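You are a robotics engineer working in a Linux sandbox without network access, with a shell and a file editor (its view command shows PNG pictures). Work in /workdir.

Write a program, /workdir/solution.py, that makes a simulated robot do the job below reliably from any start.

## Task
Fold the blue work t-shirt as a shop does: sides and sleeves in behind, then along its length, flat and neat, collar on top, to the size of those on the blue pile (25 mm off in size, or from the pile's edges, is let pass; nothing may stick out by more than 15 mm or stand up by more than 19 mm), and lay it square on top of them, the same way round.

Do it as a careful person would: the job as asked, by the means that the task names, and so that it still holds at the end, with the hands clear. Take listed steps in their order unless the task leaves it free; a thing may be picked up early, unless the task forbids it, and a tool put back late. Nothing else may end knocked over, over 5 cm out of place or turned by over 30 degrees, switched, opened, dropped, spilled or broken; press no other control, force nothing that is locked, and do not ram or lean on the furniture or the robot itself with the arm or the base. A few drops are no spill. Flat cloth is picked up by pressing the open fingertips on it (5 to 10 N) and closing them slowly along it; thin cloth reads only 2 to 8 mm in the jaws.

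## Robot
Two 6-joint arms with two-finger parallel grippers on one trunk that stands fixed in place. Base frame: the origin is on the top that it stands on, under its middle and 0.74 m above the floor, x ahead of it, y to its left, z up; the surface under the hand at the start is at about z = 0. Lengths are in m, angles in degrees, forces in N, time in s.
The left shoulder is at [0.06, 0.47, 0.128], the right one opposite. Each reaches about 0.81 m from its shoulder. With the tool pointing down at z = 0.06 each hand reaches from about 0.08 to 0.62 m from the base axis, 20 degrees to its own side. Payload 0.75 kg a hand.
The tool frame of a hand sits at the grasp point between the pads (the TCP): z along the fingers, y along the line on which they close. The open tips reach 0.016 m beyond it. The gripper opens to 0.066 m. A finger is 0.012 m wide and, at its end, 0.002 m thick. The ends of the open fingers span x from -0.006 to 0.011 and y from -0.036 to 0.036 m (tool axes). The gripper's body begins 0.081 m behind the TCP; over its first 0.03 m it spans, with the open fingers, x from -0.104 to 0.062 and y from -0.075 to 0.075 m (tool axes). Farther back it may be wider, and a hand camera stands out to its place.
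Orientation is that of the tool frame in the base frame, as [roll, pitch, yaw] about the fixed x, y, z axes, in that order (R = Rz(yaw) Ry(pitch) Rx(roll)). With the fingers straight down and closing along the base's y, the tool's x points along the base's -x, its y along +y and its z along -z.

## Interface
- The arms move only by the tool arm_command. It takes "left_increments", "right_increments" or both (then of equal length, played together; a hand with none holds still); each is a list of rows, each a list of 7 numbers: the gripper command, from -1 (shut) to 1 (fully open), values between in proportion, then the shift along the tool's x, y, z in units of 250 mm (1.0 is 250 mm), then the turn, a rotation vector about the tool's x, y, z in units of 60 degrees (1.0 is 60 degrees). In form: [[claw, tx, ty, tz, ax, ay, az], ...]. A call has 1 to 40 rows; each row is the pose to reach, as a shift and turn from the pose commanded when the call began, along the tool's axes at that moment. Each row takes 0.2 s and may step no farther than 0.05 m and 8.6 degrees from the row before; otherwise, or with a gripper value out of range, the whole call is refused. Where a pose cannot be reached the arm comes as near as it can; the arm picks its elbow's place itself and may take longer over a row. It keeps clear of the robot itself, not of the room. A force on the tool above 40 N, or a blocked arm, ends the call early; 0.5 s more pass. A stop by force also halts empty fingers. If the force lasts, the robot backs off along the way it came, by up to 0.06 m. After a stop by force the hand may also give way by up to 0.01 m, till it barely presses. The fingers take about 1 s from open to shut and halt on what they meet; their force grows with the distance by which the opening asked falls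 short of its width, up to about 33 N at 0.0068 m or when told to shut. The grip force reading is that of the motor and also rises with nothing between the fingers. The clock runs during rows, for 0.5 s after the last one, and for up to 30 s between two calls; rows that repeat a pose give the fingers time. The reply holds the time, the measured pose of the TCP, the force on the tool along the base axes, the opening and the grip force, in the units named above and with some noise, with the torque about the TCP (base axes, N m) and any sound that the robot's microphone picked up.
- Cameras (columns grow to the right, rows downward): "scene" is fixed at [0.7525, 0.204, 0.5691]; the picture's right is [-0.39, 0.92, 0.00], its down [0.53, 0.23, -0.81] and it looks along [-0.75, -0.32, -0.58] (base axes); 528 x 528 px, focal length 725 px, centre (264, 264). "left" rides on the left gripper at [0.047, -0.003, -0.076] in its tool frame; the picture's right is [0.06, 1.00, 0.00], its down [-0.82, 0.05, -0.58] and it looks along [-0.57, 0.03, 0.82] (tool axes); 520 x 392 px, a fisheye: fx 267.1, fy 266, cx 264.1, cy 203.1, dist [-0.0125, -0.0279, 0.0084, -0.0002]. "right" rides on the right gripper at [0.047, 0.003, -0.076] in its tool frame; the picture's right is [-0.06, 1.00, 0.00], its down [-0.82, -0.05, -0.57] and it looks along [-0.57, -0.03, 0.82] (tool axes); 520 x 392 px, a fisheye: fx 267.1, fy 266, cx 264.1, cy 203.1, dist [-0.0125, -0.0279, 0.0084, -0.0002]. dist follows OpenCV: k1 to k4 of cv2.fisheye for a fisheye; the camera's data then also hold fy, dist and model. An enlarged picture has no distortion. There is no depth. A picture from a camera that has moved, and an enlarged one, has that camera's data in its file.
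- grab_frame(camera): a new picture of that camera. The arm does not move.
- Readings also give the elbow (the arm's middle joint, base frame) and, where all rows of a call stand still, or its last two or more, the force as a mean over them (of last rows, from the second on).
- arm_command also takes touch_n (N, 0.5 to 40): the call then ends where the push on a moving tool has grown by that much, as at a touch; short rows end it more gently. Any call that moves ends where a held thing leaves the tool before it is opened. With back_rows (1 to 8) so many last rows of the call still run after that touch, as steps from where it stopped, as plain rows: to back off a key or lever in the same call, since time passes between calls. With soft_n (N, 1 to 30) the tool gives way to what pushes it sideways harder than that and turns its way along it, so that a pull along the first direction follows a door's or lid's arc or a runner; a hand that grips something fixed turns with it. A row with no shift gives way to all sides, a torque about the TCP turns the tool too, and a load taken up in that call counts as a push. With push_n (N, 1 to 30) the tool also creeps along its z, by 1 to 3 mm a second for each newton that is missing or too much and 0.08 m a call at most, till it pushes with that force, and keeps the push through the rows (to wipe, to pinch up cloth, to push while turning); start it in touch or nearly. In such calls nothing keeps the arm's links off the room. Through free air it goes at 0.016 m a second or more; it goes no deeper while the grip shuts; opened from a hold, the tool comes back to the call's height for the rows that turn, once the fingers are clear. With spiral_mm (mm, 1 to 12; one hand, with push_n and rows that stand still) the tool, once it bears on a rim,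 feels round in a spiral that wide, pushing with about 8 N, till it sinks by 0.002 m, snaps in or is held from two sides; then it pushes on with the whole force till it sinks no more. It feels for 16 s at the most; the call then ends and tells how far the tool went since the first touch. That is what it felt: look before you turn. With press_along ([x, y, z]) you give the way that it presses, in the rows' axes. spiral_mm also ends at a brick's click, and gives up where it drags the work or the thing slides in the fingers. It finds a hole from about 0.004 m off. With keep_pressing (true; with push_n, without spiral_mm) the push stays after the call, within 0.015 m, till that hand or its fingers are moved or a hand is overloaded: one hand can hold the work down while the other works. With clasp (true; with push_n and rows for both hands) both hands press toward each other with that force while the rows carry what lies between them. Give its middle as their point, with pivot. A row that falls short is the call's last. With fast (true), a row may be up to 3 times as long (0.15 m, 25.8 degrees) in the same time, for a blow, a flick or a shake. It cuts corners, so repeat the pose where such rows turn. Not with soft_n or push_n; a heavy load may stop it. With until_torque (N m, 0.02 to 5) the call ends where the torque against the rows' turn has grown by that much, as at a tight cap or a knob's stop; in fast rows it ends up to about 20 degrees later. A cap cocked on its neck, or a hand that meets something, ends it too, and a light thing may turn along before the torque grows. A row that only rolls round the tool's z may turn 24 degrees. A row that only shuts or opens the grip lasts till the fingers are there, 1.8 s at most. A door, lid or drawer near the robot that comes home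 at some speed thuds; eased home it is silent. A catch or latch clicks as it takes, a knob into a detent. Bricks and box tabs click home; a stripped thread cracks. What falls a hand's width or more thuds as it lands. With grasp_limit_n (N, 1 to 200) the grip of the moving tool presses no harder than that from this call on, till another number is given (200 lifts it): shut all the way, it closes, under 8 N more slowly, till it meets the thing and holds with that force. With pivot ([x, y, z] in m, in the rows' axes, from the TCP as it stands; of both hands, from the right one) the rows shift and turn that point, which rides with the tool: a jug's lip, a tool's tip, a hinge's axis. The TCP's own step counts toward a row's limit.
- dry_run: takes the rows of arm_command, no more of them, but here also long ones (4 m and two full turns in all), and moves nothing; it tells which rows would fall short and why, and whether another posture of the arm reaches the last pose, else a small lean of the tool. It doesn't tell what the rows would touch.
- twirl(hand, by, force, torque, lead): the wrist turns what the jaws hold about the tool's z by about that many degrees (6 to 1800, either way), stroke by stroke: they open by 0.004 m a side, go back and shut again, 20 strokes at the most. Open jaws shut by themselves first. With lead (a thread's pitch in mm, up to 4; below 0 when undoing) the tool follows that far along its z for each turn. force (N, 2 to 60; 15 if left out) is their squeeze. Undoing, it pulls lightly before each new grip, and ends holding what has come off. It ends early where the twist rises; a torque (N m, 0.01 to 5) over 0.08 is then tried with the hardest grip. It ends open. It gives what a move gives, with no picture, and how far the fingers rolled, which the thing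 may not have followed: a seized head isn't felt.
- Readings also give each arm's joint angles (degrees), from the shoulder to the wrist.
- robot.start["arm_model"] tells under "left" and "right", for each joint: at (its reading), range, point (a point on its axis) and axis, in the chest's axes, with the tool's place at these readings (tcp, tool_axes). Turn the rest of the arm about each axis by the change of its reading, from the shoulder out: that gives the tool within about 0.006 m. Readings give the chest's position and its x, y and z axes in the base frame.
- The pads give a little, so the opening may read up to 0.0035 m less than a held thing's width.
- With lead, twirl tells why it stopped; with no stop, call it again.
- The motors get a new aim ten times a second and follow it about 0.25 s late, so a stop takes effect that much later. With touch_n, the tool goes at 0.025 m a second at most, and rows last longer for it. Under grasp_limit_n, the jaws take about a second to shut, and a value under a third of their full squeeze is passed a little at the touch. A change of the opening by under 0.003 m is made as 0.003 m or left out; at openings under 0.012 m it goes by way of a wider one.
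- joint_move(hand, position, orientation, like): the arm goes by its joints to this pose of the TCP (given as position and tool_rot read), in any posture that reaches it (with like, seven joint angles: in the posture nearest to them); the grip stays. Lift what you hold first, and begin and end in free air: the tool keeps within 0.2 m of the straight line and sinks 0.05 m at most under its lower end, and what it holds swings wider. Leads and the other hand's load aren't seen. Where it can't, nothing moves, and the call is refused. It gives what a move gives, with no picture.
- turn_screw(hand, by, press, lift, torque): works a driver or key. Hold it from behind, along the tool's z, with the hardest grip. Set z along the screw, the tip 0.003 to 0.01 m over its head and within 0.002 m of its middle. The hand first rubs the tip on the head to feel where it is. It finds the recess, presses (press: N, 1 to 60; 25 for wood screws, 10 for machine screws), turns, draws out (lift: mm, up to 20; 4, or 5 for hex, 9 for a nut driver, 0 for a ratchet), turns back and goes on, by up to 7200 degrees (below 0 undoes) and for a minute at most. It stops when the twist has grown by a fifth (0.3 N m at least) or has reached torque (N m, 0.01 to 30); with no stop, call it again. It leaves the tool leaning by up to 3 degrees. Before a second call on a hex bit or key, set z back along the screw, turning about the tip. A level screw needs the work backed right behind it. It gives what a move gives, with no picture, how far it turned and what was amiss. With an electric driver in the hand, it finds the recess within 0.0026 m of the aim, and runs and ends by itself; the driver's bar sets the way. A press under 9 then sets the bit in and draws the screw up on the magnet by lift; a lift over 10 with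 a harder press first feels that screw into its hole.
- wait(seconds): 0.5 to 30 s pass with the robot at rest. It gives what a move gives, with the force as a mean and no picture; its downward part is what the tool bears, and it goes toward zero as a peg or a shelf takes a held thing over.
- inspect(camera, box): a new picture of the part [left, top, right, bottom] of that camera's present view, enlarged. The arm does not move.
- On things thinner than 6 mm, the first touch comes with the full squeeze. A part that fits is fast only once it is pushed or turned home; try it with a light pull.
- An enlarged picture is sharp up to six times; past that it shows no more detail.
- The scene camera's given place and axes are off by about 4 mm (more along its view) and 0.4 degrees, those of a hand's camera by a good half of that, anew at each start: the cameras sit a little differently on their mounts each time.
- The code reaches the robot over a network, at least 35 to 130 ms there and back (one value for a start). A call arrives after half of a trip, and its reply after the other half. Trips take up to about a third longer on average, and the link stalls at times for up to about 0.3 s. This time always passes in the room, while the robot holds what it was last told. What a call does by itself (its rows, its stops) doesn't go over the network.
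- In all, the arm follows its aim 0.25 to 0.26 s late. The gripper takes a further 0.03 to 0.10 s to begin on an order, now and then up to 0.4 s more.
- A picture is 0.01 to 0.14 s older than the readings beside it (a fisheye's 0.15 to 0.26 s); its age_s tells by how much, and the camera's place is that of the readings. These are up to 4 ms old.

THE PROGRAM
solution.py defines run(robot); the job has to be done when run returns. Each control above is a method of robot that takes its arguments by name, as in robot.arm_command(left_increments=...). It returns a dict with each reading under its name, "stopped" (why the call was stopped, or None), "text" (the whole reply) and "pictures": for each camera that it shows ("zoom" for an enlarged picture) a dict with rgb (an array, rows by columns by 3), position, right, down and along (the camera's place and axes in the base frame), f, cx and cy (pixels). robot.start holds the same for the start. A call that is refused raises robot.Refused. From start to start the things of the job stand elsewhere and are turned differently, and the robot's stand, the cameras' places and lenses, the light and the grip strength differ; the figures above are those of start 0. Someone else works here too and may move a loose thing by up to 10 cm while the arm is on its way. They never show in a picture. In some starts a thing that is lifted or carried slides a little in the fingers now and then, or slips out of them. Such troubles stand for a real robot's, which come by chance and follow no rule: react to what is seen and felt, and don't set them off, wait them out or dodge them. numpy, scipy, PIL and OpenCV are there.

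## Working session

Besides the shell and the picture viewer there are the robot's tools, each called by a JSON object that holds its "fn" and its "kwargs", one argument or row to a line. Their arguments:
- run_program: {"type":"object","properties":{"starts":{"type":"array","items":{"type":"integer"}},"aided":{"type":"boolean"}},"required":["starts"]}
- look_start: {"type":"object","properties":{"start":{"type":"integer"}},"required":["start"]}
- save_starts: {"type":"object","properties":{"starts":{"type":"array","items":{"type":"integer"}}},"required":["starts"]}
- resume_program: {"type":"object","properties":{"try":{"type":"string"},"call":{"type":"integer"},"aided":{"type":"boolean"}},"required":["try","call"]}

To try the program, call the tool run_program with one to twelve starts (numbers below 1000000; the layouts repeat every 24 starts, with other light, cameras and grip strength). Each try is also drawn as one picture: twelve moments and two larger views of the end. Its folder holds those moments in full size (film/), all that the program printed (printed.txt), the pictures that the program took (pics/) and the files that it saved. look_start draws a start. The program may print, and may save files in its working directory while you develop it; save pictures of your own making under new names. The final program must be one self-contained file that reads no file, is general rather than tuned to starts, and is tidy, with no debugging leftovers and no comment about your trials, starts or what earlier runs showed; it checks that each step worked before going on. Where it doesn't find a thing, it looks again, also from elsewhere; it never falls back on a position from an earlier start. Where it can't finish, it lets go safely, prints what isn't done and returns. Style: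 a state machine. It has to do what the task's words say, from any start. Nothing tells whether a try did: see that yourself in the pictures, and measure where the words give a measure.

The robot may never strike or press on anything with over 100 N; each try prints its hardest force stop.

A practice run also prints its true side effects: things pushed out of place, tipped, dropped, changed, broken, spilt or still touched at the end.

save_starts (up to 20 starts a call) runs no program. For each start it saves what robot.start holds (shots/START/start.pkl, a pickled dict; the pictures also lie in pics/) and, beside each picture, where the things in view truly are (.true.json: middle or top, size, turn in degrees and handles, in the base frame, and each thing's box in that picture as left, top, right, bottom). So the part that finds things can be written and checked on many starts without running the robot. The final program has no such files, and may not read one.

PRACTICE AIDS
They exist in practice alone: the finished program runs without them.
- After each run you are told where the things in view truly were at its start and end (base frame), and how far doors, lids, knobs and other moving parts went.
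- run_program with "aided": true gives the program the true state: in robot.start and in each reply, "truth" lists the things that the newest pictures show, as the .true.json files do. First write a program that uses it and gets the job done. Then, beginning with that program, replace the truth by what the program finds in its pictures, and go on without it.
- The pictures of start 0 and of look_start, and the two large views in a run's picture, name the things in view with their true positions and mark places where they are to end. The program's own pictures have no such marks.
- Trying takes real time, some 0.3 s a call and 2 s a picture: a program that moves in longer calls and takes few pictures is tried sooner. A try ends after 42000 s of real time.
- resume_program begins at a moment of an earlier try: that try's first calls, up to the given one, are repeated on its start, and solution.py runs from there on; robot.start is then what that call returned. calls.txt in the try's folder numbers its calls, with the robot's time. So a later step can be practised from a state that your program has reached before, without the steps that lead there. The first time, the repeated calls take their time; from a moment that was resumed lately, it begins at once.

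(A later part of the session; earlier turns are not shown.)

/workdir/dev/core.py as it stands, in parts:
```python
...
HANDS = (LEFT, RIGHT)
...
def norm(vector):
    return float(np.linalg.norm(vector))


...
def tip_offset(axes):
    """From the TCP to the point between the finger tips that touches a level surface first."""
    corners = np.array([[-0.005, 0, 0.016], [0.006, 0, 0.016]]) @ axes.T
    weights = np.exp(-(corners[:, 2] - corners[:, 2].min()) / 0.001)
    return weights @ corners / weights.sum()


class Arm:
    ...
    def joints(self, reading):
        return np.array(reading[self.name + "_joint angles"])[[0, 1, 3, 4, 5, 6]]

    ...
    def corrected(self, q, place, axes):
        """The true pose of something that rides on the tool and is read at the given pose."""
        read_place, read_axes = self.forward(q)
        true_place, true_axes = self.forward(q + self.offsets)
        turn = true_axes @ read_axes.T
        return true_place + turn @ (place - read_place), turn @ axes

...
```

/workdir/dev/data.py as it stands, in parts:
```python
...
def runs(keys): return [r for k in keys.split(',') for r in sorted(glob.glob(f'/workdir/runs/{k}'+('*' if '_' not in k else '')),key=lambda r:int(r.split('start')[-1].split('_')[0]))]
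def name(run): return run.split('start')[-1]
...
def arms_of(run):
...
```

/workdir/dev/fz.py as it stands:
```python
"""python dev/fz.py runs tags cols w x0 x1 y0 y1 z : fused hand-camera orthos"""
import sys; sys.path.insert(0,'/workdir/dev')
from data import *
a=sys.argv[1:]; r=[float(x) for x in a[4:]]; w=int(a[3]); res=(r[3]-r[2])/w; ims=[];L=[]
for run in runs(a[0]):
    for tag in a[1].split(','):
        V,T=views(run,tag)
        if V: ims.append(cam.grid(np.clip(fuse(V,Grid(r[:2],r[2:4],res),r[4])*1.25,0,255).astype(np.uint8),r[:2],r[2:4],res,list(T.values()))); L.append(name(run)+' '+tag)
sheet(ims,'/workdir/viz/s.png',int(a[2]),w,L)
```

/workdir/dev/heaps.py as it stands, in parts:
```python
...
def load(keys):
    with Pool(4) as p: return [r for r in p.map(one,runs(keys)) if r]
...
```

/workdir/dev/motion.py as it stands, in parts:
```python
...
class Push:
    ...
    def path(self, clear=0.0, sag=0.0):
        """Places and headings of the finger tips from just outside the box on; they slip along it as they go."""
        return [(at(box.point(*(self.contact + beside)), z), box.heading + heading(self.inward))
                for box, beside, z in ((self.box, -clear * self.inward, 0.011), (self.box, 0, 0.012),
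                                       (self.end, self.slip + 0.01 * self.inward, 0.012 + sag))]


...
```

```bash
cd /workdir; for r in runs/044_*; do echo == $r; grep -E "REL|## packet" $r/log.txt | sed -e 's/own (.*quad/quad/' | cut -c1-220; done
```

```text
== runs/044_start728
   REL laid slab [0.38, 0.117, 0.029] 92.0 low [0.366, 0.125, 0.009] 90.0 N (-160,30) M (14,7) quad (163,-131) (172,134) (-140,171) (-147,-126) top 0.075
## packet {'size': [0.368, 0.288], 'off_size': 0.002, 'off_edges': 0.006, 'shift': [-0.004, 0.006], 'print_place': [0.027, 0.014]}
   REL packet0 slab [0.38, 0.117, 0.029] 92.0 low [0.366, 0.125, 0.009] 90.0 N (-160,32) M (12,7) quad (167,-134) (174,133) (-140,168) (-154,-116) top 0.071
## packet {'size': [0.368, 0.292], 'off_size': 0.006, 'off_edges': 0.006, 'shift': [-0.005, 0.004], 'print_place': [0.025, 0.009]}
   REL packet1 slab [0.38, 0.117, 0.029] 92.0 low [0.366, 0.125, 0.009] 90.0 N (-165,24) M (11,4) quad (167,-134) (172,134) (-144,165) (-153,-123) top 0.071
   REL end slab [0.415, 0.403, 0.029] 86.0 low [0.398, 0.4, 0.009] 86.0 N (-164,26) M (12,6) quad (172,137) (-144,165) (-151,-122) (169,-131) top 0.071
== runs/044_start729
   REL laid slab [0.376, 0.112, 0.029] 94.0 low [0.359, 0.114, 0.009] 93.0 N (-146,7) M (21,3) quad (188,-119) (173,120) (-143,151) (-126,-143) top 0.084
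## packet {'size': [0.382, 0.296], 'off_size': 0.009, 'off_edges': 0.012, 'shift': [0.007, 0.006], 'print_place': [0.043, 0.005]}
   REL packet0 slab [0.376, 0.111, 0.029] 94.0 low [0.359, 0.114, 0.009] 93.0 N (-149,2) M (20,3) quad (185,-121) (176,124) (-142,154) (-131,-138) top 0.08
## packet {'size': [0.38, 0.297], 'off_size': 0.008, 'off_edges': 0.01, 'shift': [0.006, 0.005], 'print_place': [0.04, 0.001]}
   REL packet1 slab [0.376, 0.111, 0.029] 94.0 low [0.359, 0.114, 0.009] 93.0 N (-151,-3) M (20,2) quad (186,-121) (176,124) (-144,148) (-130,-143) top 0.081
   REL end slab [0.366, 0.544, 0.029] 91.0 low [0.352, 0.516, 0.009] 91.0 N (-152,-4) M (20,3) quad (186,-118) (174,126) (-146,148) (-129,-143) top 0.081
== runs/044_start730
   REL laid slab [0.36, 0.109, 0.029] 90.0 low [0.344, 0.117, 0.009] 89.0 N (-153,-1) M (18,-2) quad (180,-125) (175,119) (-147,138) (-137,-146) top 0.076
## packet {'size': [0.372, 0.288], 'off_size': 0.001, 'off_edges': 0.003, 'shift': [0.002, -0.003], 'print_place': [0.039, 0.003]}
   REL packet0 slab [0.36, 0.109, 0.029] 90.0 low [0.344, 0.117, 0.009] 89.0 N (-154,-2) M (17,-3) quad (178,-131) (176,119) (-149,141) (-139,-147) top 0.071
   REL end slab [0.375, 0.454, 0.029] 88.0 low [0.358, 0.451, 0.009] 89.0 N (-154,-1) M (17,-2) quad (175,120) (-149,140) (-139,-146) (178,-130) top 0.071
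== runs/044_start731
   REL laid slab [0.369, 0.121, 0.029] 98.0 low [0.349, 0.118, 0.009] 96.0 N (-161,28) M (14,8) quad (168,-131) (168,139) (-144,151) (-145,-121) top 0.08
## packet {'size': [0.37, 0.3], 'off_size': 0.016, 'off_edges': 0.018, 'shift': [-0.005, 0.009], 'print_place': [0.038, 0.014]}
   REL packet0 slab [0.369, 0.121, 0.029] 98.0 low [0.349, 0.118, 0.009] 96.0 N (-161,23) M (12,6) quad (167,-133) (168,140) (-146,152) (-144,-133) top 0.072
## packet {'size': [0.368, 0.295], 'off_size': 0.011, 'off_edges': 0.006, 'shift': [-0.004, 0.001], 'print_place': [0.036, 0.009]}
   REL packet1 slab [0.369, 0.121, 0.029] 98.0 low [0.349, 0.118, 0.009] 96.0 N (-163,11) M (11,4) quad (167,-133) (167,141) (-152,137) (-143,-141) top 0.073
   REL end slab [0.388, 0.313, 0.029] 84.0 low [0.365, 0.315, 0.009] 84.0 N (-165,11) M (12,5) quad (165,144) (-154,136) (-141,-141) (168,-130) top 0.073
== runs/044_start732
   REL laid slab [0.381, 0.125, 0.029] 93.0 low [0.365, 0.129, 0.009] 92.0 N (-166,-1) M (13,2) quad (172,-123) (178,120) (-158,140) (-143,-145) top 0.077
## packet {'size': [0.373, 0.298], 'off_size': 0.007, 'off_edges': 0.008, 'shift': [-0.002, -0.004], 'print_place': [0.029, 0.003]}
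   REL packet0 slab [0.381, 0.125, 0.029] 93.0 low [0.365, 0.129, 0.009] 92.0 N (-167,-3) M (12,1) quad (175,-128) (176,123) (-158,141) (-142,-148) top 0.073
   REL end slab [0.383, 0.53, 0.029] 91.0 low [0.368, 0.526, 0.009] 91.0 N (-167,-2) M (13,1) quad (174,-129) (178,122) (-158,142) (-143,-147) top 0.073
== runs/044_start733
   REL laid slab [0.366, 0.111, 0.029] 93.0 low [0.346, 0.115, 0.009] 91.0 N (-167,-5) M (9,0) quad (168,-127) (168,119) (-149,130) (-147,-144) top 0.082
## packet {'size': [0.365, 0.29], 'off_size': 0.007, 'off_edges': 0.007, 'shift': [-0.007, -0.001], 'print_place': [0.025, -0.004]}
   REL packet0 slab [0.366, 0.111, 0.029] 93.0 low [0.346, 0.115, 0.009] 91.0 N (-166,-7) M (6,0) quad (168,-131) (167,122) (-148,134) (-148,-148) top 0.075
   REL end slab [0.377, 0.336, 0.029] 93.0 low [0.357, 0.328, 0.009] 93.0 N (-165,-7) M (9,0) quad (170,-130) (168,124) (-147,133) (-146,-149) top 0.075
== runs/044_start734
   REL laid slab [0.408, 0.117, 0.029] 93.0 low [0.385, 0.121, 0.009] 91.0 N (-195,14) M (-26,5) quad (136,-114) (134,129) (-200,123) (-181,-126) top 0.085
## packet {'size': [0.368, 0.287], 'off_size': 0.003, 'off_edges': 0.016, 'shift': [0.012, -0.001], 'print_place': [0.026, 0.007]}
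   REL packet0 slab [0.408, 0.117, 0.029] 93.0 low [0.385, 0.121, 0.009] 91.0 N (-193,12) M (-26,4) quad (130,-121) (134,132) (-195,134) (-182,-133) top 0.077
## packet {'size': [0.377, 0.286], 'off_size': 0.01, 'off_edges': 0.018, 'shift': [0.012, -0.001], 'print_place': [0.01, 0.006]}
   REL packet1 slab [0.408, 0.117, 0.029] 93.0 low [0.385, 0.121, 0.009] 91.0 N (-198,12) M (-32,4) quad (121,-125) (128,131) (-193,135) (-191,-130) top 0.076
## packet {'size': [0.386, 0.286], 'off_size': 0.019, 'off_edges': 0.016, 'shift': [0.004, -0.002], 'print_place': [-0.01, 0.005]}
   REL packet2 slab [0.408, 0.117, 0.029] 93.0 low [0.385, 0.121, 0.009] 91.0 N (-202,11) M (-41,3) quad (112,-128) (117,131) (-200,128) (-199,-126) top 0.076
   REL end slab [0.35, 0.241, 0.029] 96.0 low [0.334, 0.234, 0.009] 96.0 N (-201,12) M (-42,4) quad (112,-127) (117,131) (-199,127) (-200,-125) top 0.076
== runs/044_start735
   REL laid slab [0.365, 0.111, 0.029] 91.0 low [0.348, 0.119, 0.009] 90.0 N (-156,15) M (12,-1) quad (169,-122) (176,118) (-139,149) (-131,-151) top 0.078
## packet {'size': [0.366, 0.298], 'off_size': 0.012, 'off_edges': 0.006, 'shift': [-0.004, -0.0], 'print_place': [0.039, 0.011]}
   REL packet0 slab [0.365, 0.111, 0.029] 91.0 low [0.348, 0.119, 0.009] 90.0 N (-156,15) M (12,-1) quad (170,-129) (173,121) (-138,148) (-131,-152) top 0.073
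   REL end slab [0.373, 0.394, 0.029] 90.0 low [0.358, 0.39, 0.009] 91.0 N (-156,15) M (13,0) quad (172,-127) (174,124) (-138,149) (-131,-152) top 0.073
== runs/044_start736
   REL laid slab [0.381, 0.12, 0.029] 94.0 low [0.365, 0.124, 0.009] 93.0 N (-169,17) M (10,6) quad (176,-109) (165,136) (-144,141) (-142,-134) top 0.078
## packet {'size': [0.37, 0.285], 'off_size': 0.003, 'off_edges': 0.004, 'shift': [-0.003, -0.0], 'print_place': [0.024, 0.007]}
   REL packet0 slab [0.381, 0.12, 0.029] 94.0 low [0.365, 0.124, 0.009] 93.0 N (-168,16) M (9,5) quad (160,-127) (165,137) (-157,132) (-149,-129) top 0.077
   REL end slab [0.371, 0.508, 0.029] 94.0 low [0.358, 0.468, 0.009] 94.0 N (-169,16) M (9,7) quad (161,-124) (163,140) (-167,124) (-148,-128) top 0.077
== runs/044_start737
   REL laid slab [0.364, 0.113, 0.029] 92.0 low [0.346, 0.12, 0.009] 91.0 N (-154,0) M (14,3) quad (174,-121) (167,137) (-144,136) (-131,-142) top 0.077
## packet {'size': [0.367, 0.282], 'off_size': 0.001, 'off_edges': 0.005, 'shift': [-0.005, -0.003], 'print_place': [0.038, -0.003]}
   REL packet0 slab [0.364, 0.113, 0.029] 92.0 low [0.346, 0.12, 0.009] 91.0 N (-154,0) M (14,2) quad (173,-122) (163,140) (-143,137) (-130,-143) top 0.073
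   REL end slab [0.374, 0.29, 0.029] 92.0 low [0.355, 0.287, 0.009] 92.0 N (-154,0) M (13,4) quad (174,-119) (163,143) (-144,138) (-129,-143) top 0.073
== runs/044_start738
   REL laid slab [0.371, 0.112, 0.029] 91.0 low [0.355, 0.119, 0.009] 90.0 N (-154,6) M (14,0) quad (175,-123) (170,118) (-156,125) (-135,-143) top 0.075
## packet {'size': [0.366, 0.297], 'off_size': 0.014, 'off_edges': 0.012, 'shift': [-0.001, -0.005], 'print_place': [0.04, 0.008]}
   REL packet0 slab [0.371, 0.111, 0.029] 91.0 low [0.355, 0.119, 0.009] 90.0 N (-154,5) M (14,0) quad (175,-125) (163,127) (-156,125) (-136,-143) top 0.071
   REL end slab [0.383, 0.411, 0.029] 87.0 low [0.367, 0.412, 0.009] 87.0 N (-155,6) M (14,0) quad (175,-124) (163,127) (-156,125) (-136,-143) top 0.071
== runs/044_start739
   REL laid slab [0.375, 0.112, 0.029] 94.0 low [0.358, 0.116, 0.009] 92.0 N (-162,19) M (14,6) quad (173,-128) (172,123) (-146,150) (-140,-129) top 0.078
## packet {'size': [0.365, 0.291], 'off_size': 0.005, 'off_edges': 0.009, 'shift': [-0.003, 0.006], 'print_place': [0.035, 0.008]}
   REL packet0 slab [0.375, 0.112, 0.029] 94.0 low [0.358, 0.116, 0.009] 92.0 N (-161,18) M (12,5) quad (164,-130) (165,135) (-146,152) (-147,-129) top 0.072
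## packet {'size': [0.365, 0.293], 'off_size': 0.007, 'off_edges': 0.006, 'shift': [-0.004, 0.002], 'print_place': [0.033, 0.003]}
   REL packet1 slab [0.375, 0.112, 0.029] 94.0 low [0.358, 0.116, 0.009] 92.0 N (-164,8) M (12,3) quad (164,-130) (163,134) (-145,150) (-146,-138) top 0.076
   REL end slab [0.386, 0.418, 0.029] 93.0 low [0.368, 0.411, 0.009] 93.0 N (-164,9) M (12,4) quad (165,-129) (164,135) (-145,152) (-146,-137) top 0.076
```

```bash
cd /workdir; python dev/fz.py 044_start734 up,turn,squareup0,squareup1,squareup2 3 600 .05 .66 -.42 .5 .03; grep -vE "^\[.*survey" runs/044_start734/log.txt | cut -c1-200 | sed -n '/## take_fold/,/## packet/p'
```

```text
## take_fold
   truth takefold own [[0.387, 0.221, 0.041], [0.296, 0.209, 0.041], [0.363, -0.293, 0.001], [0.305, -0.32, 0.008]] N [0.335, -0.443, 0.002] open 0.49 top 0.064 corners [[0.46, -0.427, 0.016], [0.463,
## strip {'centre': [0.339, -0.285], 'heading': 91.093, 'length': 0.346, 'width': 0.262} {'centre': [0.379, 0.117], 'heading': 3.373, 'length': 0.346, 'width': 0.275} [ 0.336 -0.094]
[147 t=221.3 real=2121] strip L[ 0.246 -0.091  0.18 ] F[-2 15 -3] w0.0659 R[ 0.421 -0.1    0.17 ] F[-13 -10  -5] w0.0659 
[148 t=222.7 real=2125] strip L[ 0.264 -0.096  0.056] F[ 0 -1  3] w0.0659 R[ 0.4   -0.097  0.043] F[1 1 1] w0.0659 
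[149 t=223.9 real=2149] strip L[ 0.268 -0.096  0.024] F[-1 -8 17] w0.0659 R[ 0.401 -0.095  0.021] F[ 4  2 16] w0.0659 
[150 t=224.7 real=2170] strip L[ 0.268 -0.097  0.024] F[-4  7 17] w0.0659 R[ 0.402 -0.095  0.021] F[ 4  1 20] w0.0659 
[151 t=225.4 real=2189] strip L[ 0.268 -0.097  0.025] F[-5 10 19] w0.0659 R[ 0.402 -0.095  0.021] F[ 4  2 20] w0.0659 
[152 t=226.2 real=2209] strip L[ 0.269 -0.099  0.025] F[-4  5 23] w0.0659 R[ 0.402 -0.095  0.021] F[-2 -4 21] w0.0659 
[153 t=231.8 real=2366] strip L[ 0.276 -0.099  0.024] F[-1  2 20] w0.0061 R[ 0.403 -0.092  0.021] F[-2 -3 18] w0.0069 
[154 t=233.4 real=2406] strip L[ 0.267 -0.092  0.08 ] F[-2  5 -3] w0.0059 R[ 0.398 -0.099  0.064] F[ 2  3 -5] w0.0063 
## lifted
## lay_on_pile
[155 t=239.9 real=2516] layonpile L[0.154 0.179 0.366] F[ 5 -5  4] w0.0057 R[0.165 0.035 0.356] F[ -4 -10  -8] w0.0063 
## hang3
   truth hang3 own [[0.163, 0.046, 0.036], [0.159, 0.138, 0.047], [0.164, 0.118, 0.12], [0.145, 0.124, 0.121]] N [0.097, 0.125, 0.026] open 0.07 top 0.374 corners [[0.208, 0.003, 0.046], [0.188, 0.212
[158 t=242.8 real=2556] hang3 L[0.337 0.186 0.188] F[0 0 3] w0.0057 R[0.349 0.042 0.18 ] F[-3 -4  1] w0.0061 
## mid
[159 t=245.2 real=2600] mid L[0.524 0.195 0.069] F[-11   3   5] w0.0059 R[0.526 0.059 0.066] F[-1  2  7] w0.0063 
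## down
[160 t=247.0 real=2641] down L[0.526 0.197 0.067] F[-10   2   0] w0.0237 R[0.527 0.06  0.067] F[7 7 2] w0.0237 
[161 t=248.7 real=2667] down L[0.547 0.199 0.141] F[12 -4  0] w0.0239 R[0.545 0.056 0.114] F[ 3  2 -4] w0.0241 
## laid
   truth laid own [[0.244, 0.033, 0.045], [0.232, 0.147, 0.046], [0.299, 0.125, 0.046], [0.295, 0.133, 0.058]] N [0.212, 0.121, 0.022] open 0.27 top 0.085 corners [[0.55, 0.01, 0.049], [0.536, 0.253, 
   REL laid slab [0.408, 0.117, 0.029] 93.0 low [0.385, 0.121, 0.009] 91.0 N (-195,14) M (-26,5) own (-168,-75) (-174,39) (-108,13) (-112,21) quad (136,-114) (134,129) (-200,123) (-181,-126) top 0.085
## smooth
[163 t=250.3 real=2670] smooth L[0.523 0.247 0.12 ] F[2 0 3] w0.0338 R[0.524 0.081 0.094] F[-11 -15  -1] w0.0340 
[164 t=258.9 real=2780] smooth L[0.443 0.236 0.065] F[1 0 5] w0.0338 R[0.461 0.    0.072] F[2 1 3] w0.0340 
[165 t=264.2 real=2851] smooth L[0.271 0.195 0.098] F[ 1 -1 -6] w0.0338 R[0.287 0.018 0.098] F[ 0  1 -5] w0.0340 
## patted
## square_up
[166 t=265.6 real=2858] squareup0 L[0.295 0.24  0.214] F[ 0 -1 -5] w0.0338 R[ 0.297 -0.012  0.194] F[ 3  4 -3] w0.0340 
[167 t=268.3 real=2859] squareup0 R[ 0.319 -0.421  0.309] F[-3 -1 -5] w0.0340 
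[168 t=271.5 real=2861] squareup0 L[0.249 0.117 0.249] F[-3  8 -6] w0.0659 
[170 t=273.0 real=2862] squareup0 L[0.367 0.121 0.25 ] F[-7 10 -6] w0.0659 
[172 t=274.4 real=2864] squareup0 L[0.49  0.131 0.25 ] F[-11   8  -5] w0.0659 
## packet {'size': [0.368, 0.287], 'off_size': 0.003, 'off_edges': 0.016, 'shift': [0.012, -0.001], 'print_place': [0.026, 0.007]}
```

View /workdir/viz/s.png

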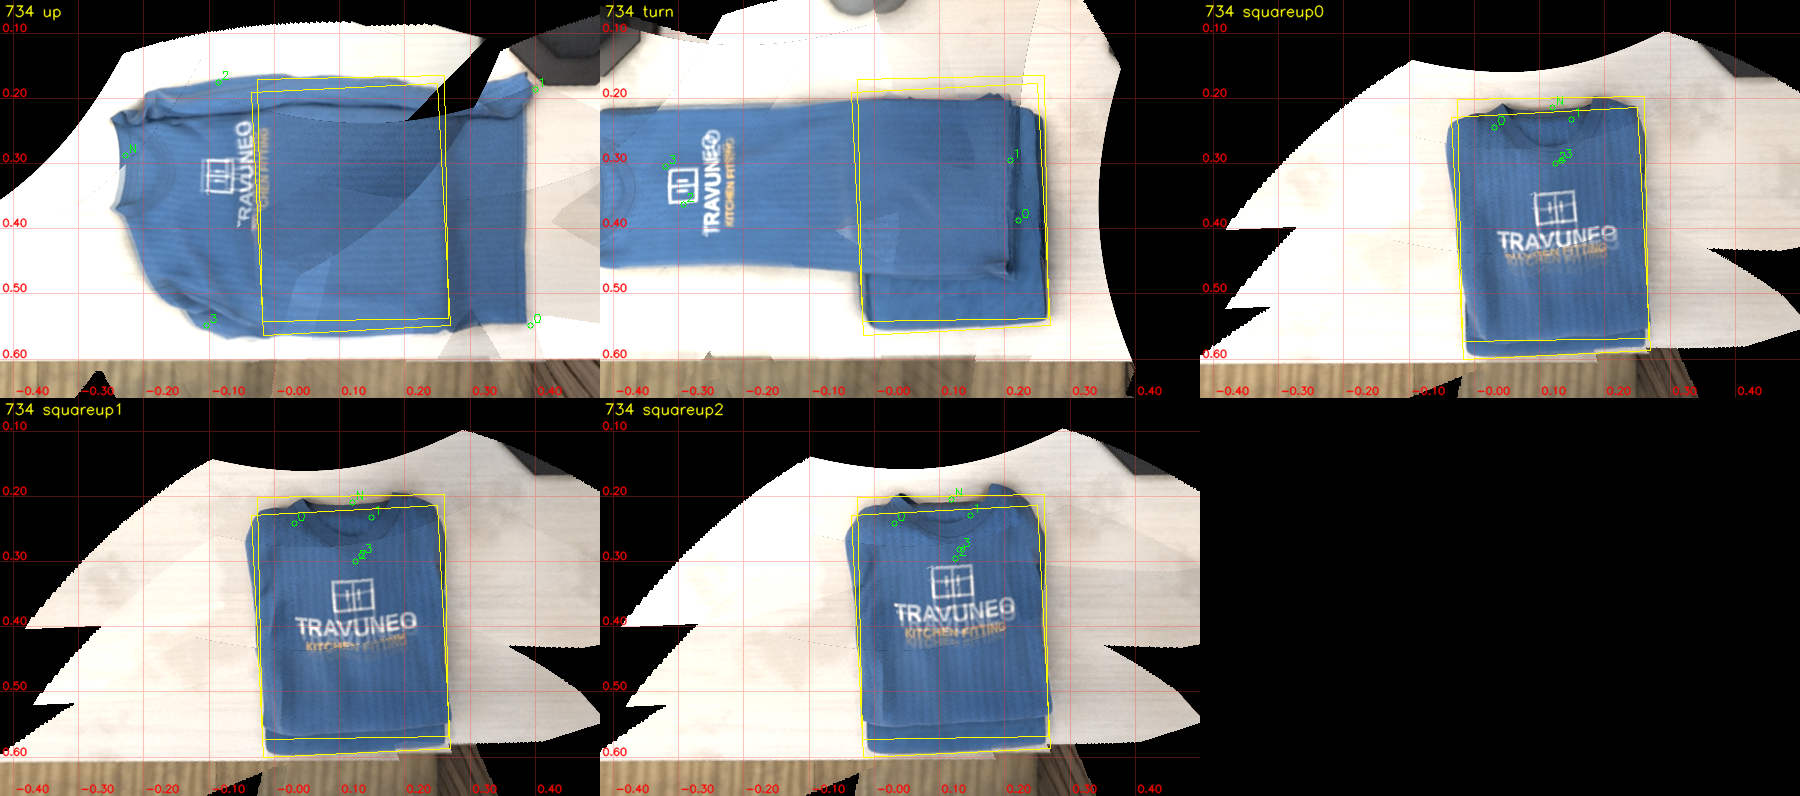

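```bash
cd /workdir; cat > dev/slabs.py <<'E'
"""python dev/slabs.py runs : slab positions over time"""
import sys; sys.path.insert(0,'/workdir/dev')
from data import *
for run in runs(sys.argv[1]):
    out=[];last=None
    for f in sorted(glob.glob(run+'/p*_scene.pkl')):
        tag=os.path.basename(f).split('_')[1]
        if tag not in('spread','foldsides','takefold','hang3','mid','down','laid','patted','packet0'): continue
        p=pickle.load(open(f,'rb')); T={('top' if t['centre'][2]>.02 else 'low'):t for t in p['truth'] or [] if 'folded' in t['name']}
        if len(T)<2: continue
        v=np.r_[T['top']['centre'][:2],T['low']['centre'][:2]]*1e3
        if last is None: out.append('%s %s'%(tag,v.round()))
        elif abs(v-last).max()>1.5: out.append('%s d%s'%(tag,(v-last).round()))
        last=v
    print(name(run),int(name(run))%24,*out)
E
python dev/slabs.py 036,037,038,044; python dev/sc.py 2>&1 | head -5; head -5 dev/sc.py
```

```text
664 16 spread [369. 106. 354. 109.]
665 17 spread [366. 114. 348. 120.]
666 18 spread [368. 116. 352. 124.]
667 19 spread [363. 113. 344. 120.]
668 20 spread [369. 110. 351. 117.]
669 21 spread [354. 118. 342. 126.]
670 22 spread [364. 112. 347. 119.]
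671 23 spread [330. 119. 313. 113.]
672 0 spread [377. 117. 363. 123.]
673 1 spread [374. 115. 355. 123.]
674 2 spread [355. 108. 341. 120.]
675 3 spread [357. 115. 343. 125.]
676 4 spread [360. 114. 347. 121.]
677 5 spread [356. 114. 342. 121.]
678 6 spread [376. 112. 362. 118.]
679 7 spread [332. 107. 316. 105.]
680 8 spread [388. 119. 373. 125.]
681 9 spread [383. 120. 366. 124.]
682 10 takefold [365. 113. 351. 120.]
683 11 spread [369. 119. 348. 116.]
684 12 takefold [379. 127. 364. 136.]
685 13 spread [367. 110. 347. 115.]
686 14 spread [322. 115. 303. 115.]
687 15 spread [367. 118. 351. 126.]
688 16 spread [377. 107. 362. 109.]
689 17 spread [366. 117. 349. 123.]
690 18 takefold [372. 115. 358. 122.]
691 19 spread [373. 114. 356. 115.]
692 20 spread [365. 105. 348. 112.]
693 21 spread [377. 130. 365. 131.]
694 22 spread [369. 112. 353. 119.]
695 23 spread [323. 121. 307. 117.]
696 0 takefold [372. 112. 357. 118.]
697 1 spread [379. 113. 362. 119.] hang3 d[5. 4. 0. 1.]
698 2 spread [351. 111. 338. 119.]
699 3 spread [369. 120. 357. 127.]
728 8 spread [380. 117. 366. 125.]
729 9 spread [376. 112. 359. 114.]
730 10 spread [360. 109. 344. 117.]
731 11 spread [369. 121. 349. 118.]
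732 12 spread [381. 125. 365. 129.]
733 13 spread [366. 111. 346. 115.]
734 14 spread [370. 117. 354. 121.] laid d[38.  0. 31.  0.]
735 15 spread [365. 111. 348. 119.]
736 16 spread [381. 120. 365. 124.]
737 17 spread [364. 113. 346. 120.]
738 18 spread [371. 112. 355. 119.]
739 19 spread [375. 112. 358. 116.]
Traceback (most recent call last):
  File "/workdir/dev/sc.py", line 5, in <module>
    for run in runs(a[0]):
                    ~^^^
IndexError: list index out of range
"""python dev/sc.py runs tags cols w [cam]: raw pictures sheet"""
import sys; sys.path.insert(0,'/workdir/dev')
from data import *
a=sys.argv[1:]; ims=[];L=[]
for run in runs(a[0]):
```

```bash
cd /workdir; for n in 736 729 732 734; do echo == $n; sed -n '/## return_pile/,$p' runs/044_start$n/log.txt | grep -v truth | cut -c1-170; grep "## pile" runs/044_start$n/log.txt; done
```

```text
== 736
## return_pile
## push [0.382 0.122] 4.523 [0.386 0.422] 4.535
[130 t=223.3 real=2687] push L[0.326 0.416 0.323] F[ 7 -2  5] w0.0655 
[131 t=226.9 real=2690] push R[ 0.375 -0.068  0.054] F[0 0 3] w0.0660 
[132 t=230.9 real=2730] push R[0.383 0.147 0.024] F[ -6 -10   4] w0.0660 
[133 t=232.7 real=2738] push R[0.386 0.106 0.147] F[ 2  2 -5] w0.0660 
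## plan [0.385 0.302] 4.793
[134 t=234.2 real=2739] plan L[0.46  0.419 0.31 ] F[-11   1  -8] w0.0655 
[136 t=237.8 real=2742] plan L[0.461 0.301 0.31 ] F[-12   5 -10] w0.0655 R[ 0.324 -0.418  0.312] F[ 1 -1 -3] w0.0660 
## push [0.392 0.303] 6.496 [0.381 0.503] 4.535
[138 t=242.9 real=2746] push L[0.393 0.116 0.055] F[ 5 -6  1] w0.0655 
[139 t=247.1 real=2789] push L[0.364 0.358 0.037] F[ 7 -5  2] w0.0655 
[140 t=248.7 real=2794] push L[0.367 0.32  0.172] F[ 0  1 -4] w0.0655 
## plan [0.381 0.503] 4.882
[141 t=251.0 real=2795] plan L[0.401 0.539 0.309] F[-8 -2 -7] w0.0655 
[143 t=252.6 real=2797] plan L[0.401 0.42  0.308] F[ 5 -1  2] w0.0655 
## end
   REL end slab [0.371, 0.508, 0.029] 94.0 low [0.358, 0.468, 0.009] 94.0 N (-169,16) M (9,7) own (-129,-52) (-126,22) (-80,20) (-93,-2) quad (161,-124) (163,140) (-167,1
[146 t=254.7 real=2800] end L[0.324 0.419 0.321] F[7 0 6] w0.0655 R[ 0.324 -0.418  0.312] F[ 1  1 -4] w0.0660 
## pile {'centre': [0.366, 0.503], 'heading': 9.024, 'length': 0.352, 'width': 0.281} -0.666
== 729
## return_pile
## push [0.375 0.116] 4.447 [0.386 0.416] 2.652
[151 t=238.7 real=2622] push L[0.329 0.408 0.322] F[ 6 -2  5] w0.0660 
[152 t=242.3 real=2625] push R[ 0.361 -0.075  0.068] F[0 1 3] w0.0658 
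[153 t=246.0 real=2665] push R[0.369 0.14  0.037] F[ -8 -12   5] w0.0658 
[154 t=247.9 real=2672] push R[0.364 0.097 0.167] F[ 0  1 -5] w0.0658 
## plan [0.382 0.296] 1.676
[155 t=249.3 real=2673] plan L[0.465 0.411 0.31 ] F[-10   0  -8] w0.0660 
[157 t=252.6 real=2676] plan L[0.465 0.293 0.308] F[-11   5  -8] w0.0660 R[ 0.322 -0.414  0.318] F[-1  0 -6] w0.0658 
## push [0.399 0.297] 2.742 [0.374 0.545] 2.652
[159 t=257.6 real=2679] push L[0.414 0.104 0.055] F[0 0 2] w0.0660 
[160 t=262.4 real=2728] push L[0.368 0.393 0.034] F[ 6 -6  6] w0.0660 
[161 t=263.9 real=2737] push L[0.369 0.351 0.169] F[ 1 -1 -4] w0.0660 
## plan [0.374 0.545] 2.253
[162 t=266.2 real=2739] plan L[0.405 0.535 0.31 ] F[-7 -3 -6] w0.0660 
[164 t=267.4 real=2740] plan L[0.468 0.538 0.309] F[-10  -2  -8] w0.0660 
## end
   REL end slab [0.366, 0.544, 0.029] 91.0 low [0.352, 0.516, 0.009] 91.0 N (-152,-4) M (20,3) own (-126,-50) (-129,39) (-63,-20) (-62,14) quad (186,-118) (174,126) (-146
[167 t=269.4 real=2743] end L[0.329 0.412 0.322] F[ 7 -1  5] w0.0660 R[ 0.322 -0.414  0.318] F[ 0  0 -4] w0.0658 
## pile {'centre': [0.37, 0.545], 'heading': 1.788, 'length': 0.352, 'width': 0.28} -0.57
== 732
## return_pile
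## push [0.381 0.124] 3.295 [0.386 0.424] 0.991
[143 t=244.1 real=2764] push L[0.328 0.422 0.318] F[ 7 -2  4] w0.0655 
[144 t=247.7 real=2766] push R[ 0.364 -0.067  0.058] F[1 2 3] w0.0657 
[145 t=251.8 real=2802] push R[0.367 0.148 0.027] F[ -7 -12   4] w0.0655 
[146 t=253.6 real=2804] push R[0.366 0.108 0.153] F[ 1  3 -5] w0.0657 
## plan [0.384 0.304] 0.614
[147 t=255.2 real=2806] plan L[0.465 0.42  0.308] F[-11   1  -8] w0.0655 
[149 t=258.6 real=2808] plan L[0.465 0.301 0.307] F[-11   5  -8] w0.0655 R[ 0.321 -0.42   0.314] F[-2  1 -6] w0.0657 
## push [0.396 0.294] 1.843 [0.388 0.528] 0.991
[151 t=263.8 real=2812] push L[0.402 0.103 0.061] F[ 1 -1  4] w0.0655 
[152 t=268.4 real=2846] push L[0.378 0.379 0.032] F[ 6 -7  1] w0.0655 
[153 t=270.1 real=2856] push L[0.378 0.342 0.174] F[ 2  0 -4] w0.0655 
## plan [0.388 0.528] 1.799
[154 t=272.2 real=2857] plan L[0.403 0.542 0.308] F[-8 -2 -7] w0.0655 
[156 t=273.9 real=2859] plan L[0.463 0.42  0.307] F[-10   1  -7] w0.0655 
## end
   REL end slab [0.383, 0.53, 0.029] 91.0 low [0.368, 0.526, 0.009] 91.0 N (-167,-2) M (13,1) own (-133,-56) (-121,31) (-95,30) (-73,27) quad (174,-129) (178,122) (-158,1
[159 t=276.1 real=2861] end L[0.33  0.424 0.319] F[ 7 -2  4] w0.0655 R[ 0.321 -0.42   0.315] F[-1  1 -4] w0.0657 
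## pile {'centre': [0.388, 0.528], 'heading': -3.39, 'length': 0.356, 'width': 0.283} -0.618
== 734
## return_pile
## push [0.379 0.117] 3.373 [0.327 0.229] 8.0
[202 t=310.6 real=2920] push L[0.322 0.418 0.319] F[ 6 -1  4] w0.0659 
[203 t=314.1 real=2922] push R[ 0.45  -0.07   0.052] F[1 0 4] w0.0659 
[204 t=317.5 real=2945] push R[0.393 0.083 0.021] F[ -6 -12   2] w0.0659 
[205 t=319.3 real=2950] push R[0.398 0.042 0.147] F[ 2  2 -5] w0.0659 
## plan [0.327 0.229] 7.063
[206 t=321.0 real=2951] plan L[0.458 0.361 0.307] F[-10   3  -8] w0.0659 
[208 t=322.2 real=2952] plan L[0.4   0.361 0.304] F[ 9 -2  5] w0.0659 
## push [0.37  0.236] 7.775 [0.327 0.229] 8.0
[210 t=325.6 real=2954] push L[0.392 0.426 0.06 ] F[0 0 4] w0.0659 
[211 t=327.8 real=2967] push L[0.386 0.356 0.025] F[ 2  2 -2] w0.0659 
[212 t=329.4 real=2974] push L[0.379 0.394 0.169] F[ 1  0 -5] w0.0659 
## plan [0.363 0.212] 8.003
[213 t=332.8 real=2976] plan L[0.399 0.244 0.31 ] F[-8  6 -8] w0.0659 R[ 0.322 -0.419  0.307] F[ 2  0 -4] w0.0659 
[215 t=334.9 real=2977] plan L[0.399 0.242 0.309] F[ 5 -3  6] w0.0659 
## push [0.37 0.2 ] 6.872 [0.327 0.229] 8.0
[217 t=336.7 real=2979] push L[0.32  0.421 0.319] F[ 6 -2  3] w0.0659 
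[218 t=340.5 real=2981] push R[0.454 0.014 0.048] F[1 0 2] w0.0659 
[219 t=342.9 real=2993] push R[0.428 0.096 0.022] F[ -9 -12   2] w0.0659 
[220 t=344.6 real=2996] push R[0.434 0.056 0.14 ] F[ 2  2 -4] w0.0659 
## plan [0.345 0.24 ] 7.72
[221 t=346.3 real=2997] plan L[0.456 0.363 0.306] F[-9  4 -7] w0.0659 
## end
   REL end slab [0.35, 0.241, 0.029] 96.0 low [0.334, 0.234, 0.009] 96.0 N (-201,12) M (-42,4) own (-171,-75) (-176,41) (-111,13) (-125,21) quad (112,-127) (117,131) (-19
[224 t=349.7 real=3000] end L[0.323 0.42  0.316] F[ 6 -1  4] w0.0659 R[ 0.322 -0.421  0.31 ] F[ 1  0 -4] w0.0659 
## pile {'centre': [0.327, 0.229], 'heading': -4.514, 'length': 0.346, 'width': 0.275} -0.818
```

```bash
cd /workdir; cat > dev/pz.py <<'E'
"""tip heights at the end of pushes vs slab shear"""
import sys,re; sys.path.insert(0,'/workdir/dev')
from data import *
for run in runs(sys.argv[1]):
    H=pickle.load(open(run+'/hist.pkl','rb')); arms=arms_of(run)
    def tip(q,h):
        a=arms[h]; p,A=a.corrected(a.joints(q),np.array(q[h+'_position']),Rotation.from_euler('xyz',q[h+'_tool_rot'],degrees=True).as_matrix()); return p+tip_offset(A),A
    S=[]
    for f in sorted(glob.glob(run+'/p*.pkl')):
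        if os.path.basename(f).split('_')[1] in('plan','end','packet0','patted','fetchpile','pickup'):
            p=pickle.load(open(f,'rb')); T={('top' if t['centre'][2]>.02 else 'low'):t for t in p['truth'] or [] if 'folded' in t['name']}
            if len(T)==2: S.append((p['n'],(T['top']['centre'][1]-T['low']['centre'][1])*1e3))
    out=[]
    for (n0,t0,q0),(n,t,q) in zip(H,H[1:]):
        if t!='push': continue
        for h in HANDS:
            a,b=tip(q0,h)[0],tip(q,h)[0]
            if a[2]<.06 and b[2]<.04 and norm(a-b)>.03:
                bef=[s for k,s in S if k<n][-1:]; aft=[s for k,s in S if k>n][:1]
                out.append('%s%+.2f>%.2f z%.0f r%.0f F%d sh%s>%s'%(h[0].upper(),a[1],b[1],b[2]*1e3,tip(q,h)[1][2,1]*35,q[h+'_wrist_force'][2],*['%.0f'%x[0] if x else '?' for x in(bef,aft)]))
    print(name(run),' | '.join(out))
E
python dev/pz.py 037,038,044; python dev/sc.py 044_start734,044_start735,044_start733 hang3,laid 3 560 scene
```

```text
676 L+0.74>0.42 z10 r-1 F0 sh12>-9 | L+0.44>0.27 z10 r-0 F2 sh-9>-6 | R-0.07>0.15 z10 r0 F3 sh-7>-4 | L+0.11>0.42 z16 r1 F0 sh-4>3
677 L+0.78>0.45 z10 r-1 F-2 sh14>-9 | L+0.47>0.27 z10 r-0 F2 sh-9>-7 | R-0.08>0.15 z11 r0 F4 sh-7>1 | L+0.10>0.44 z18 r0 F3 sh1>7
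678 L+0.63>0.30 z10 r-0 F1 sh15>-8 | L+0.32>0.27 z12 r-0 F6 sh-8>-6 | R-0.07>0.15 z10 r0 F4 sh-6>3 | L+0.11>0.31 z14 r1 F0 sh3>9
679 L+0.41>0.27 z10 r-0 F6 sh0>2 | R-0.11>0.10 z12 r0 F5 sh2>12 | R+0.00>0.08 z11 r0 F0 sh12>9
680 L+0.55>0.27 z10 r-0 F0 sh0>-6 | R-0.07>0.15 z11 r0 F3 sh-6>-2 | L+0.10>0.25 z6 r1 F-3 sh-2>-2
681 L+0.71>0.39 z15 r-0 F2 sh6>-7 | L+0.41>0.27 z16 r0 F11 sh-7>-4 | R-0.07>0.15 z12 r0 F5 sh-4>8 | L+0.11>0.40 z17 r0 F1 sh8>12
682 L+0.62>0.29 z10 r-0 F0 sh6>-6 | L+0.32>0.27 z12 r-0 F6 sh-6>-7 | R-0.08>0.15 z9 r0 F3 sh-7>0 | L+0.10>0.31 z12 r1 F-2 sh0>0
683 L+0.50>0.26 z10 r-0 F0 sh9>3 | R-0.08>0.17 z9 r0 F2 sh3>-9
684 L+0.70>0.37 z12 r-1 F-1 sh-1>-6 | L+0.40>0.28 z18 r-0 F11 sh-6>-9 | R-0.07>0.16 z8 r0 F3 sh-9>3 | L+0.12>0.38 z12 r1 F-2 sh3>4
685 L+0.50>0.26 z8 r-0 F1 sh2>-5 | R-0.07>0.15 z10 r0 F2 sh-5>7 | L+0.11>0.19 z9 r1 F-1 sh7>11
686 L+0.41>0.26 z7 r-1 F1 sh-3>0 | R-0.08>0.09 z11 r0 F1 sh0>7
687 L+0.56>0.27 z10 r-0 F2 sh4>-8 | R-0.07>0.15 z11 r0 F3 sh-8>9 | L+0.12>0.24 z11 r0 F0 sh9>10
688 L+0.68>0.35 z10 r-0 F0 sh15>-7 | L+0.38>0.26 z16 r0 F6 sh-7>-2 | R-0.08>0.15 z10 r0 F2 sh-2>3 | L+0.12>0.36 z13 r0 F0 sh3>7
689 L+0.46>0.27 z9 r-0 F3 sh-3>-6 | R-0.08>0.15 z12 r0 F5 sh-6>8 | L+0.10>0.17 z12 r1 F-2 sh8>8 | L+0.51>0.44 z7 r-1 F-1 sh8>2
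690 L+0.56>0.26 z9 r-1 F0 sh-1>-7 | R-0.07>0.15 z6 r0 F3 sh-8>-6 | L+0.10>0.26 z14 r1 F-1 sh-6>3
691 L+0.59>0.27 z9 r-0 F0 sh2>-1 | R-0.08>0.15 z13 r0 F4 sh-1>9 | L+0.12>0.27 z14 r1 F-1 sh9>10
692 L+0.64>0.31 z12 r-0 F1 sh1>-8 | L+0.34>0.26 z8 r-1 F0 sh-8>-7 | R-0.08>0.14 z11 r0 F4 sh-7>9 | L+0.10>0.32 z15 r1 F2 sh9>8
693 L+0.72>0.40 z11 r-1 F-1 sh15>-6 | L+0.42>0.28 z16 r-0 F11 sh-6>-1 | R-0.07>0.16 z9 r0 F4 sh-1>-1 | L+0.11>0.40 z16 r1 F0 sh-1>6
694 L+0.71>0.38 z13 r-0 F0 sh4>-10 | L+0.40>0.27 z9 r-1 F1 sh-10>-7 | R-0.08>0.14 z10 r0 F4 sh-7>1 | L+0.09>0.39 z17 r0 F1 sh1>10
695 L+0.39>0.27 z8 r-1 F1 sh0>4
696 L+0.59>0.26 z10 r-0 F0 sh1>-6 | R-0.08>0.15 z11 r-0 F5 sh-6>0 | L+0.10>0.28 z12 r1 F-2 sh0>1
697 L+0.62>0.29 z13 r-0 F2 sh2>-3 | L+0.32>0.27 z10 r-0 F3 sh-3>-6 | R-0.07>0.15 z14 r-0 F3 sh-3>15 | L+0.10>0.30 z15 r0 F3 sh15>1
698 L+0.43>0.26 z9 r-0 F1 sh12>-8 | R-0.07>0.11 z11 r0 F4 sh-8>6
699 L+0.47>0.27 z10 r-0 F2 sh12>-7 | R-0.07>0.10 z9 r0 F3 sh-7>7 | R+0.04>0.15 z8 r0 F3 sh7>8
728 L+0.56>0.27 z13 r-0 F1 sh0>-8 | R-0.07>0.16 z12 r0 F3 sh-8>1 | L+0.11>0.24 z6 r1 F-1 sh1>3
729 L+0.71>0.39 z12 r-0 F0 sh6>-4 | L+0.41>0.27 z15 r-0 F9 sh-4>-2 | R-0.08>0.15 z11 r0 F4 sh-3>2 | L+0.11>0.40 z20 r0 F5 sh2>28
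730 L+0.62>0.30 z10 r-0 F0 sh6>-8 | L+0.32>0.27 z11 r-1 F1 sh-8>-8 | R-0.08>0.14 z11 r0 F3 sh-8>4 | L+0.09>0.30 z14 r0 F0 sh4>3
731 L+0.51>0.26 z10 r-0 F0 sh9>3 | R-0.08>0.17 z14 r0 F5 sh3>-2
732 L+0.70>0.37 z13 r-0 F0 sh-1>-7 | L+0.39>0.28 z14 r-0 F11 sh-7>-4 | R-0.07>0.16 z12 r0 F3 sh-4>-1 | L+0.11>0.38 z13 r1 F1 sh-1>4
733 L+0.50>0.26 z9 r-0 F1 sh2>-4 | R-0.07>0.15 z10 r0 F3 sh-4>4 | L+0.11>0.19 z9 r1 F-2 sh4>8
734 L+0.40>0.27 z16 r0 F10 sh2>-4 | R-0.07>0.09 z9 r0 F2 sh-4>7 | L+0.43>0.36 z8 r-0 F-2 sh7>0 | R+0.02>0.11 z12 r0 F1 sh0>7
735 L+0.56>0.26 z10 r-0 F1 sh4>-8 | R-0.08>0.15 z12 r0 F4 sh-8>0 | L+0.10>0.25 z12 r1 F-2 sh0>4
736 L+0.67>0.35 z10 r-0 F0 sh15>-8 | L+0.38>0.28 z14 r0 F9 sh-8>-4 | R-0.07>0.16 z9 r0 F3 sh-4>6 | L+0.12>0.36 z21 r0 F1 sh6>40
737 L+0.46>0.26 z8 r-0 F0 sh-3>-7 | R-0.07>0.15 z12 r0 F3 sh-7>3
738 L+0.57>0.26 z9 r-0 F0 sh-1>-7 | R-0.08>0.14 z9 r0 F3 sh-8>-4 | L+0.09>0.26 z11 r1 F-3 sh-4>-1
739 L+0.59>0.27 z8 r-0 F4 sh2>-4 | R-0.07>0.15 z12 r0 F3 sh-4>7 | L+0.11>0.27 z9 r1 F0 sh7>7
```

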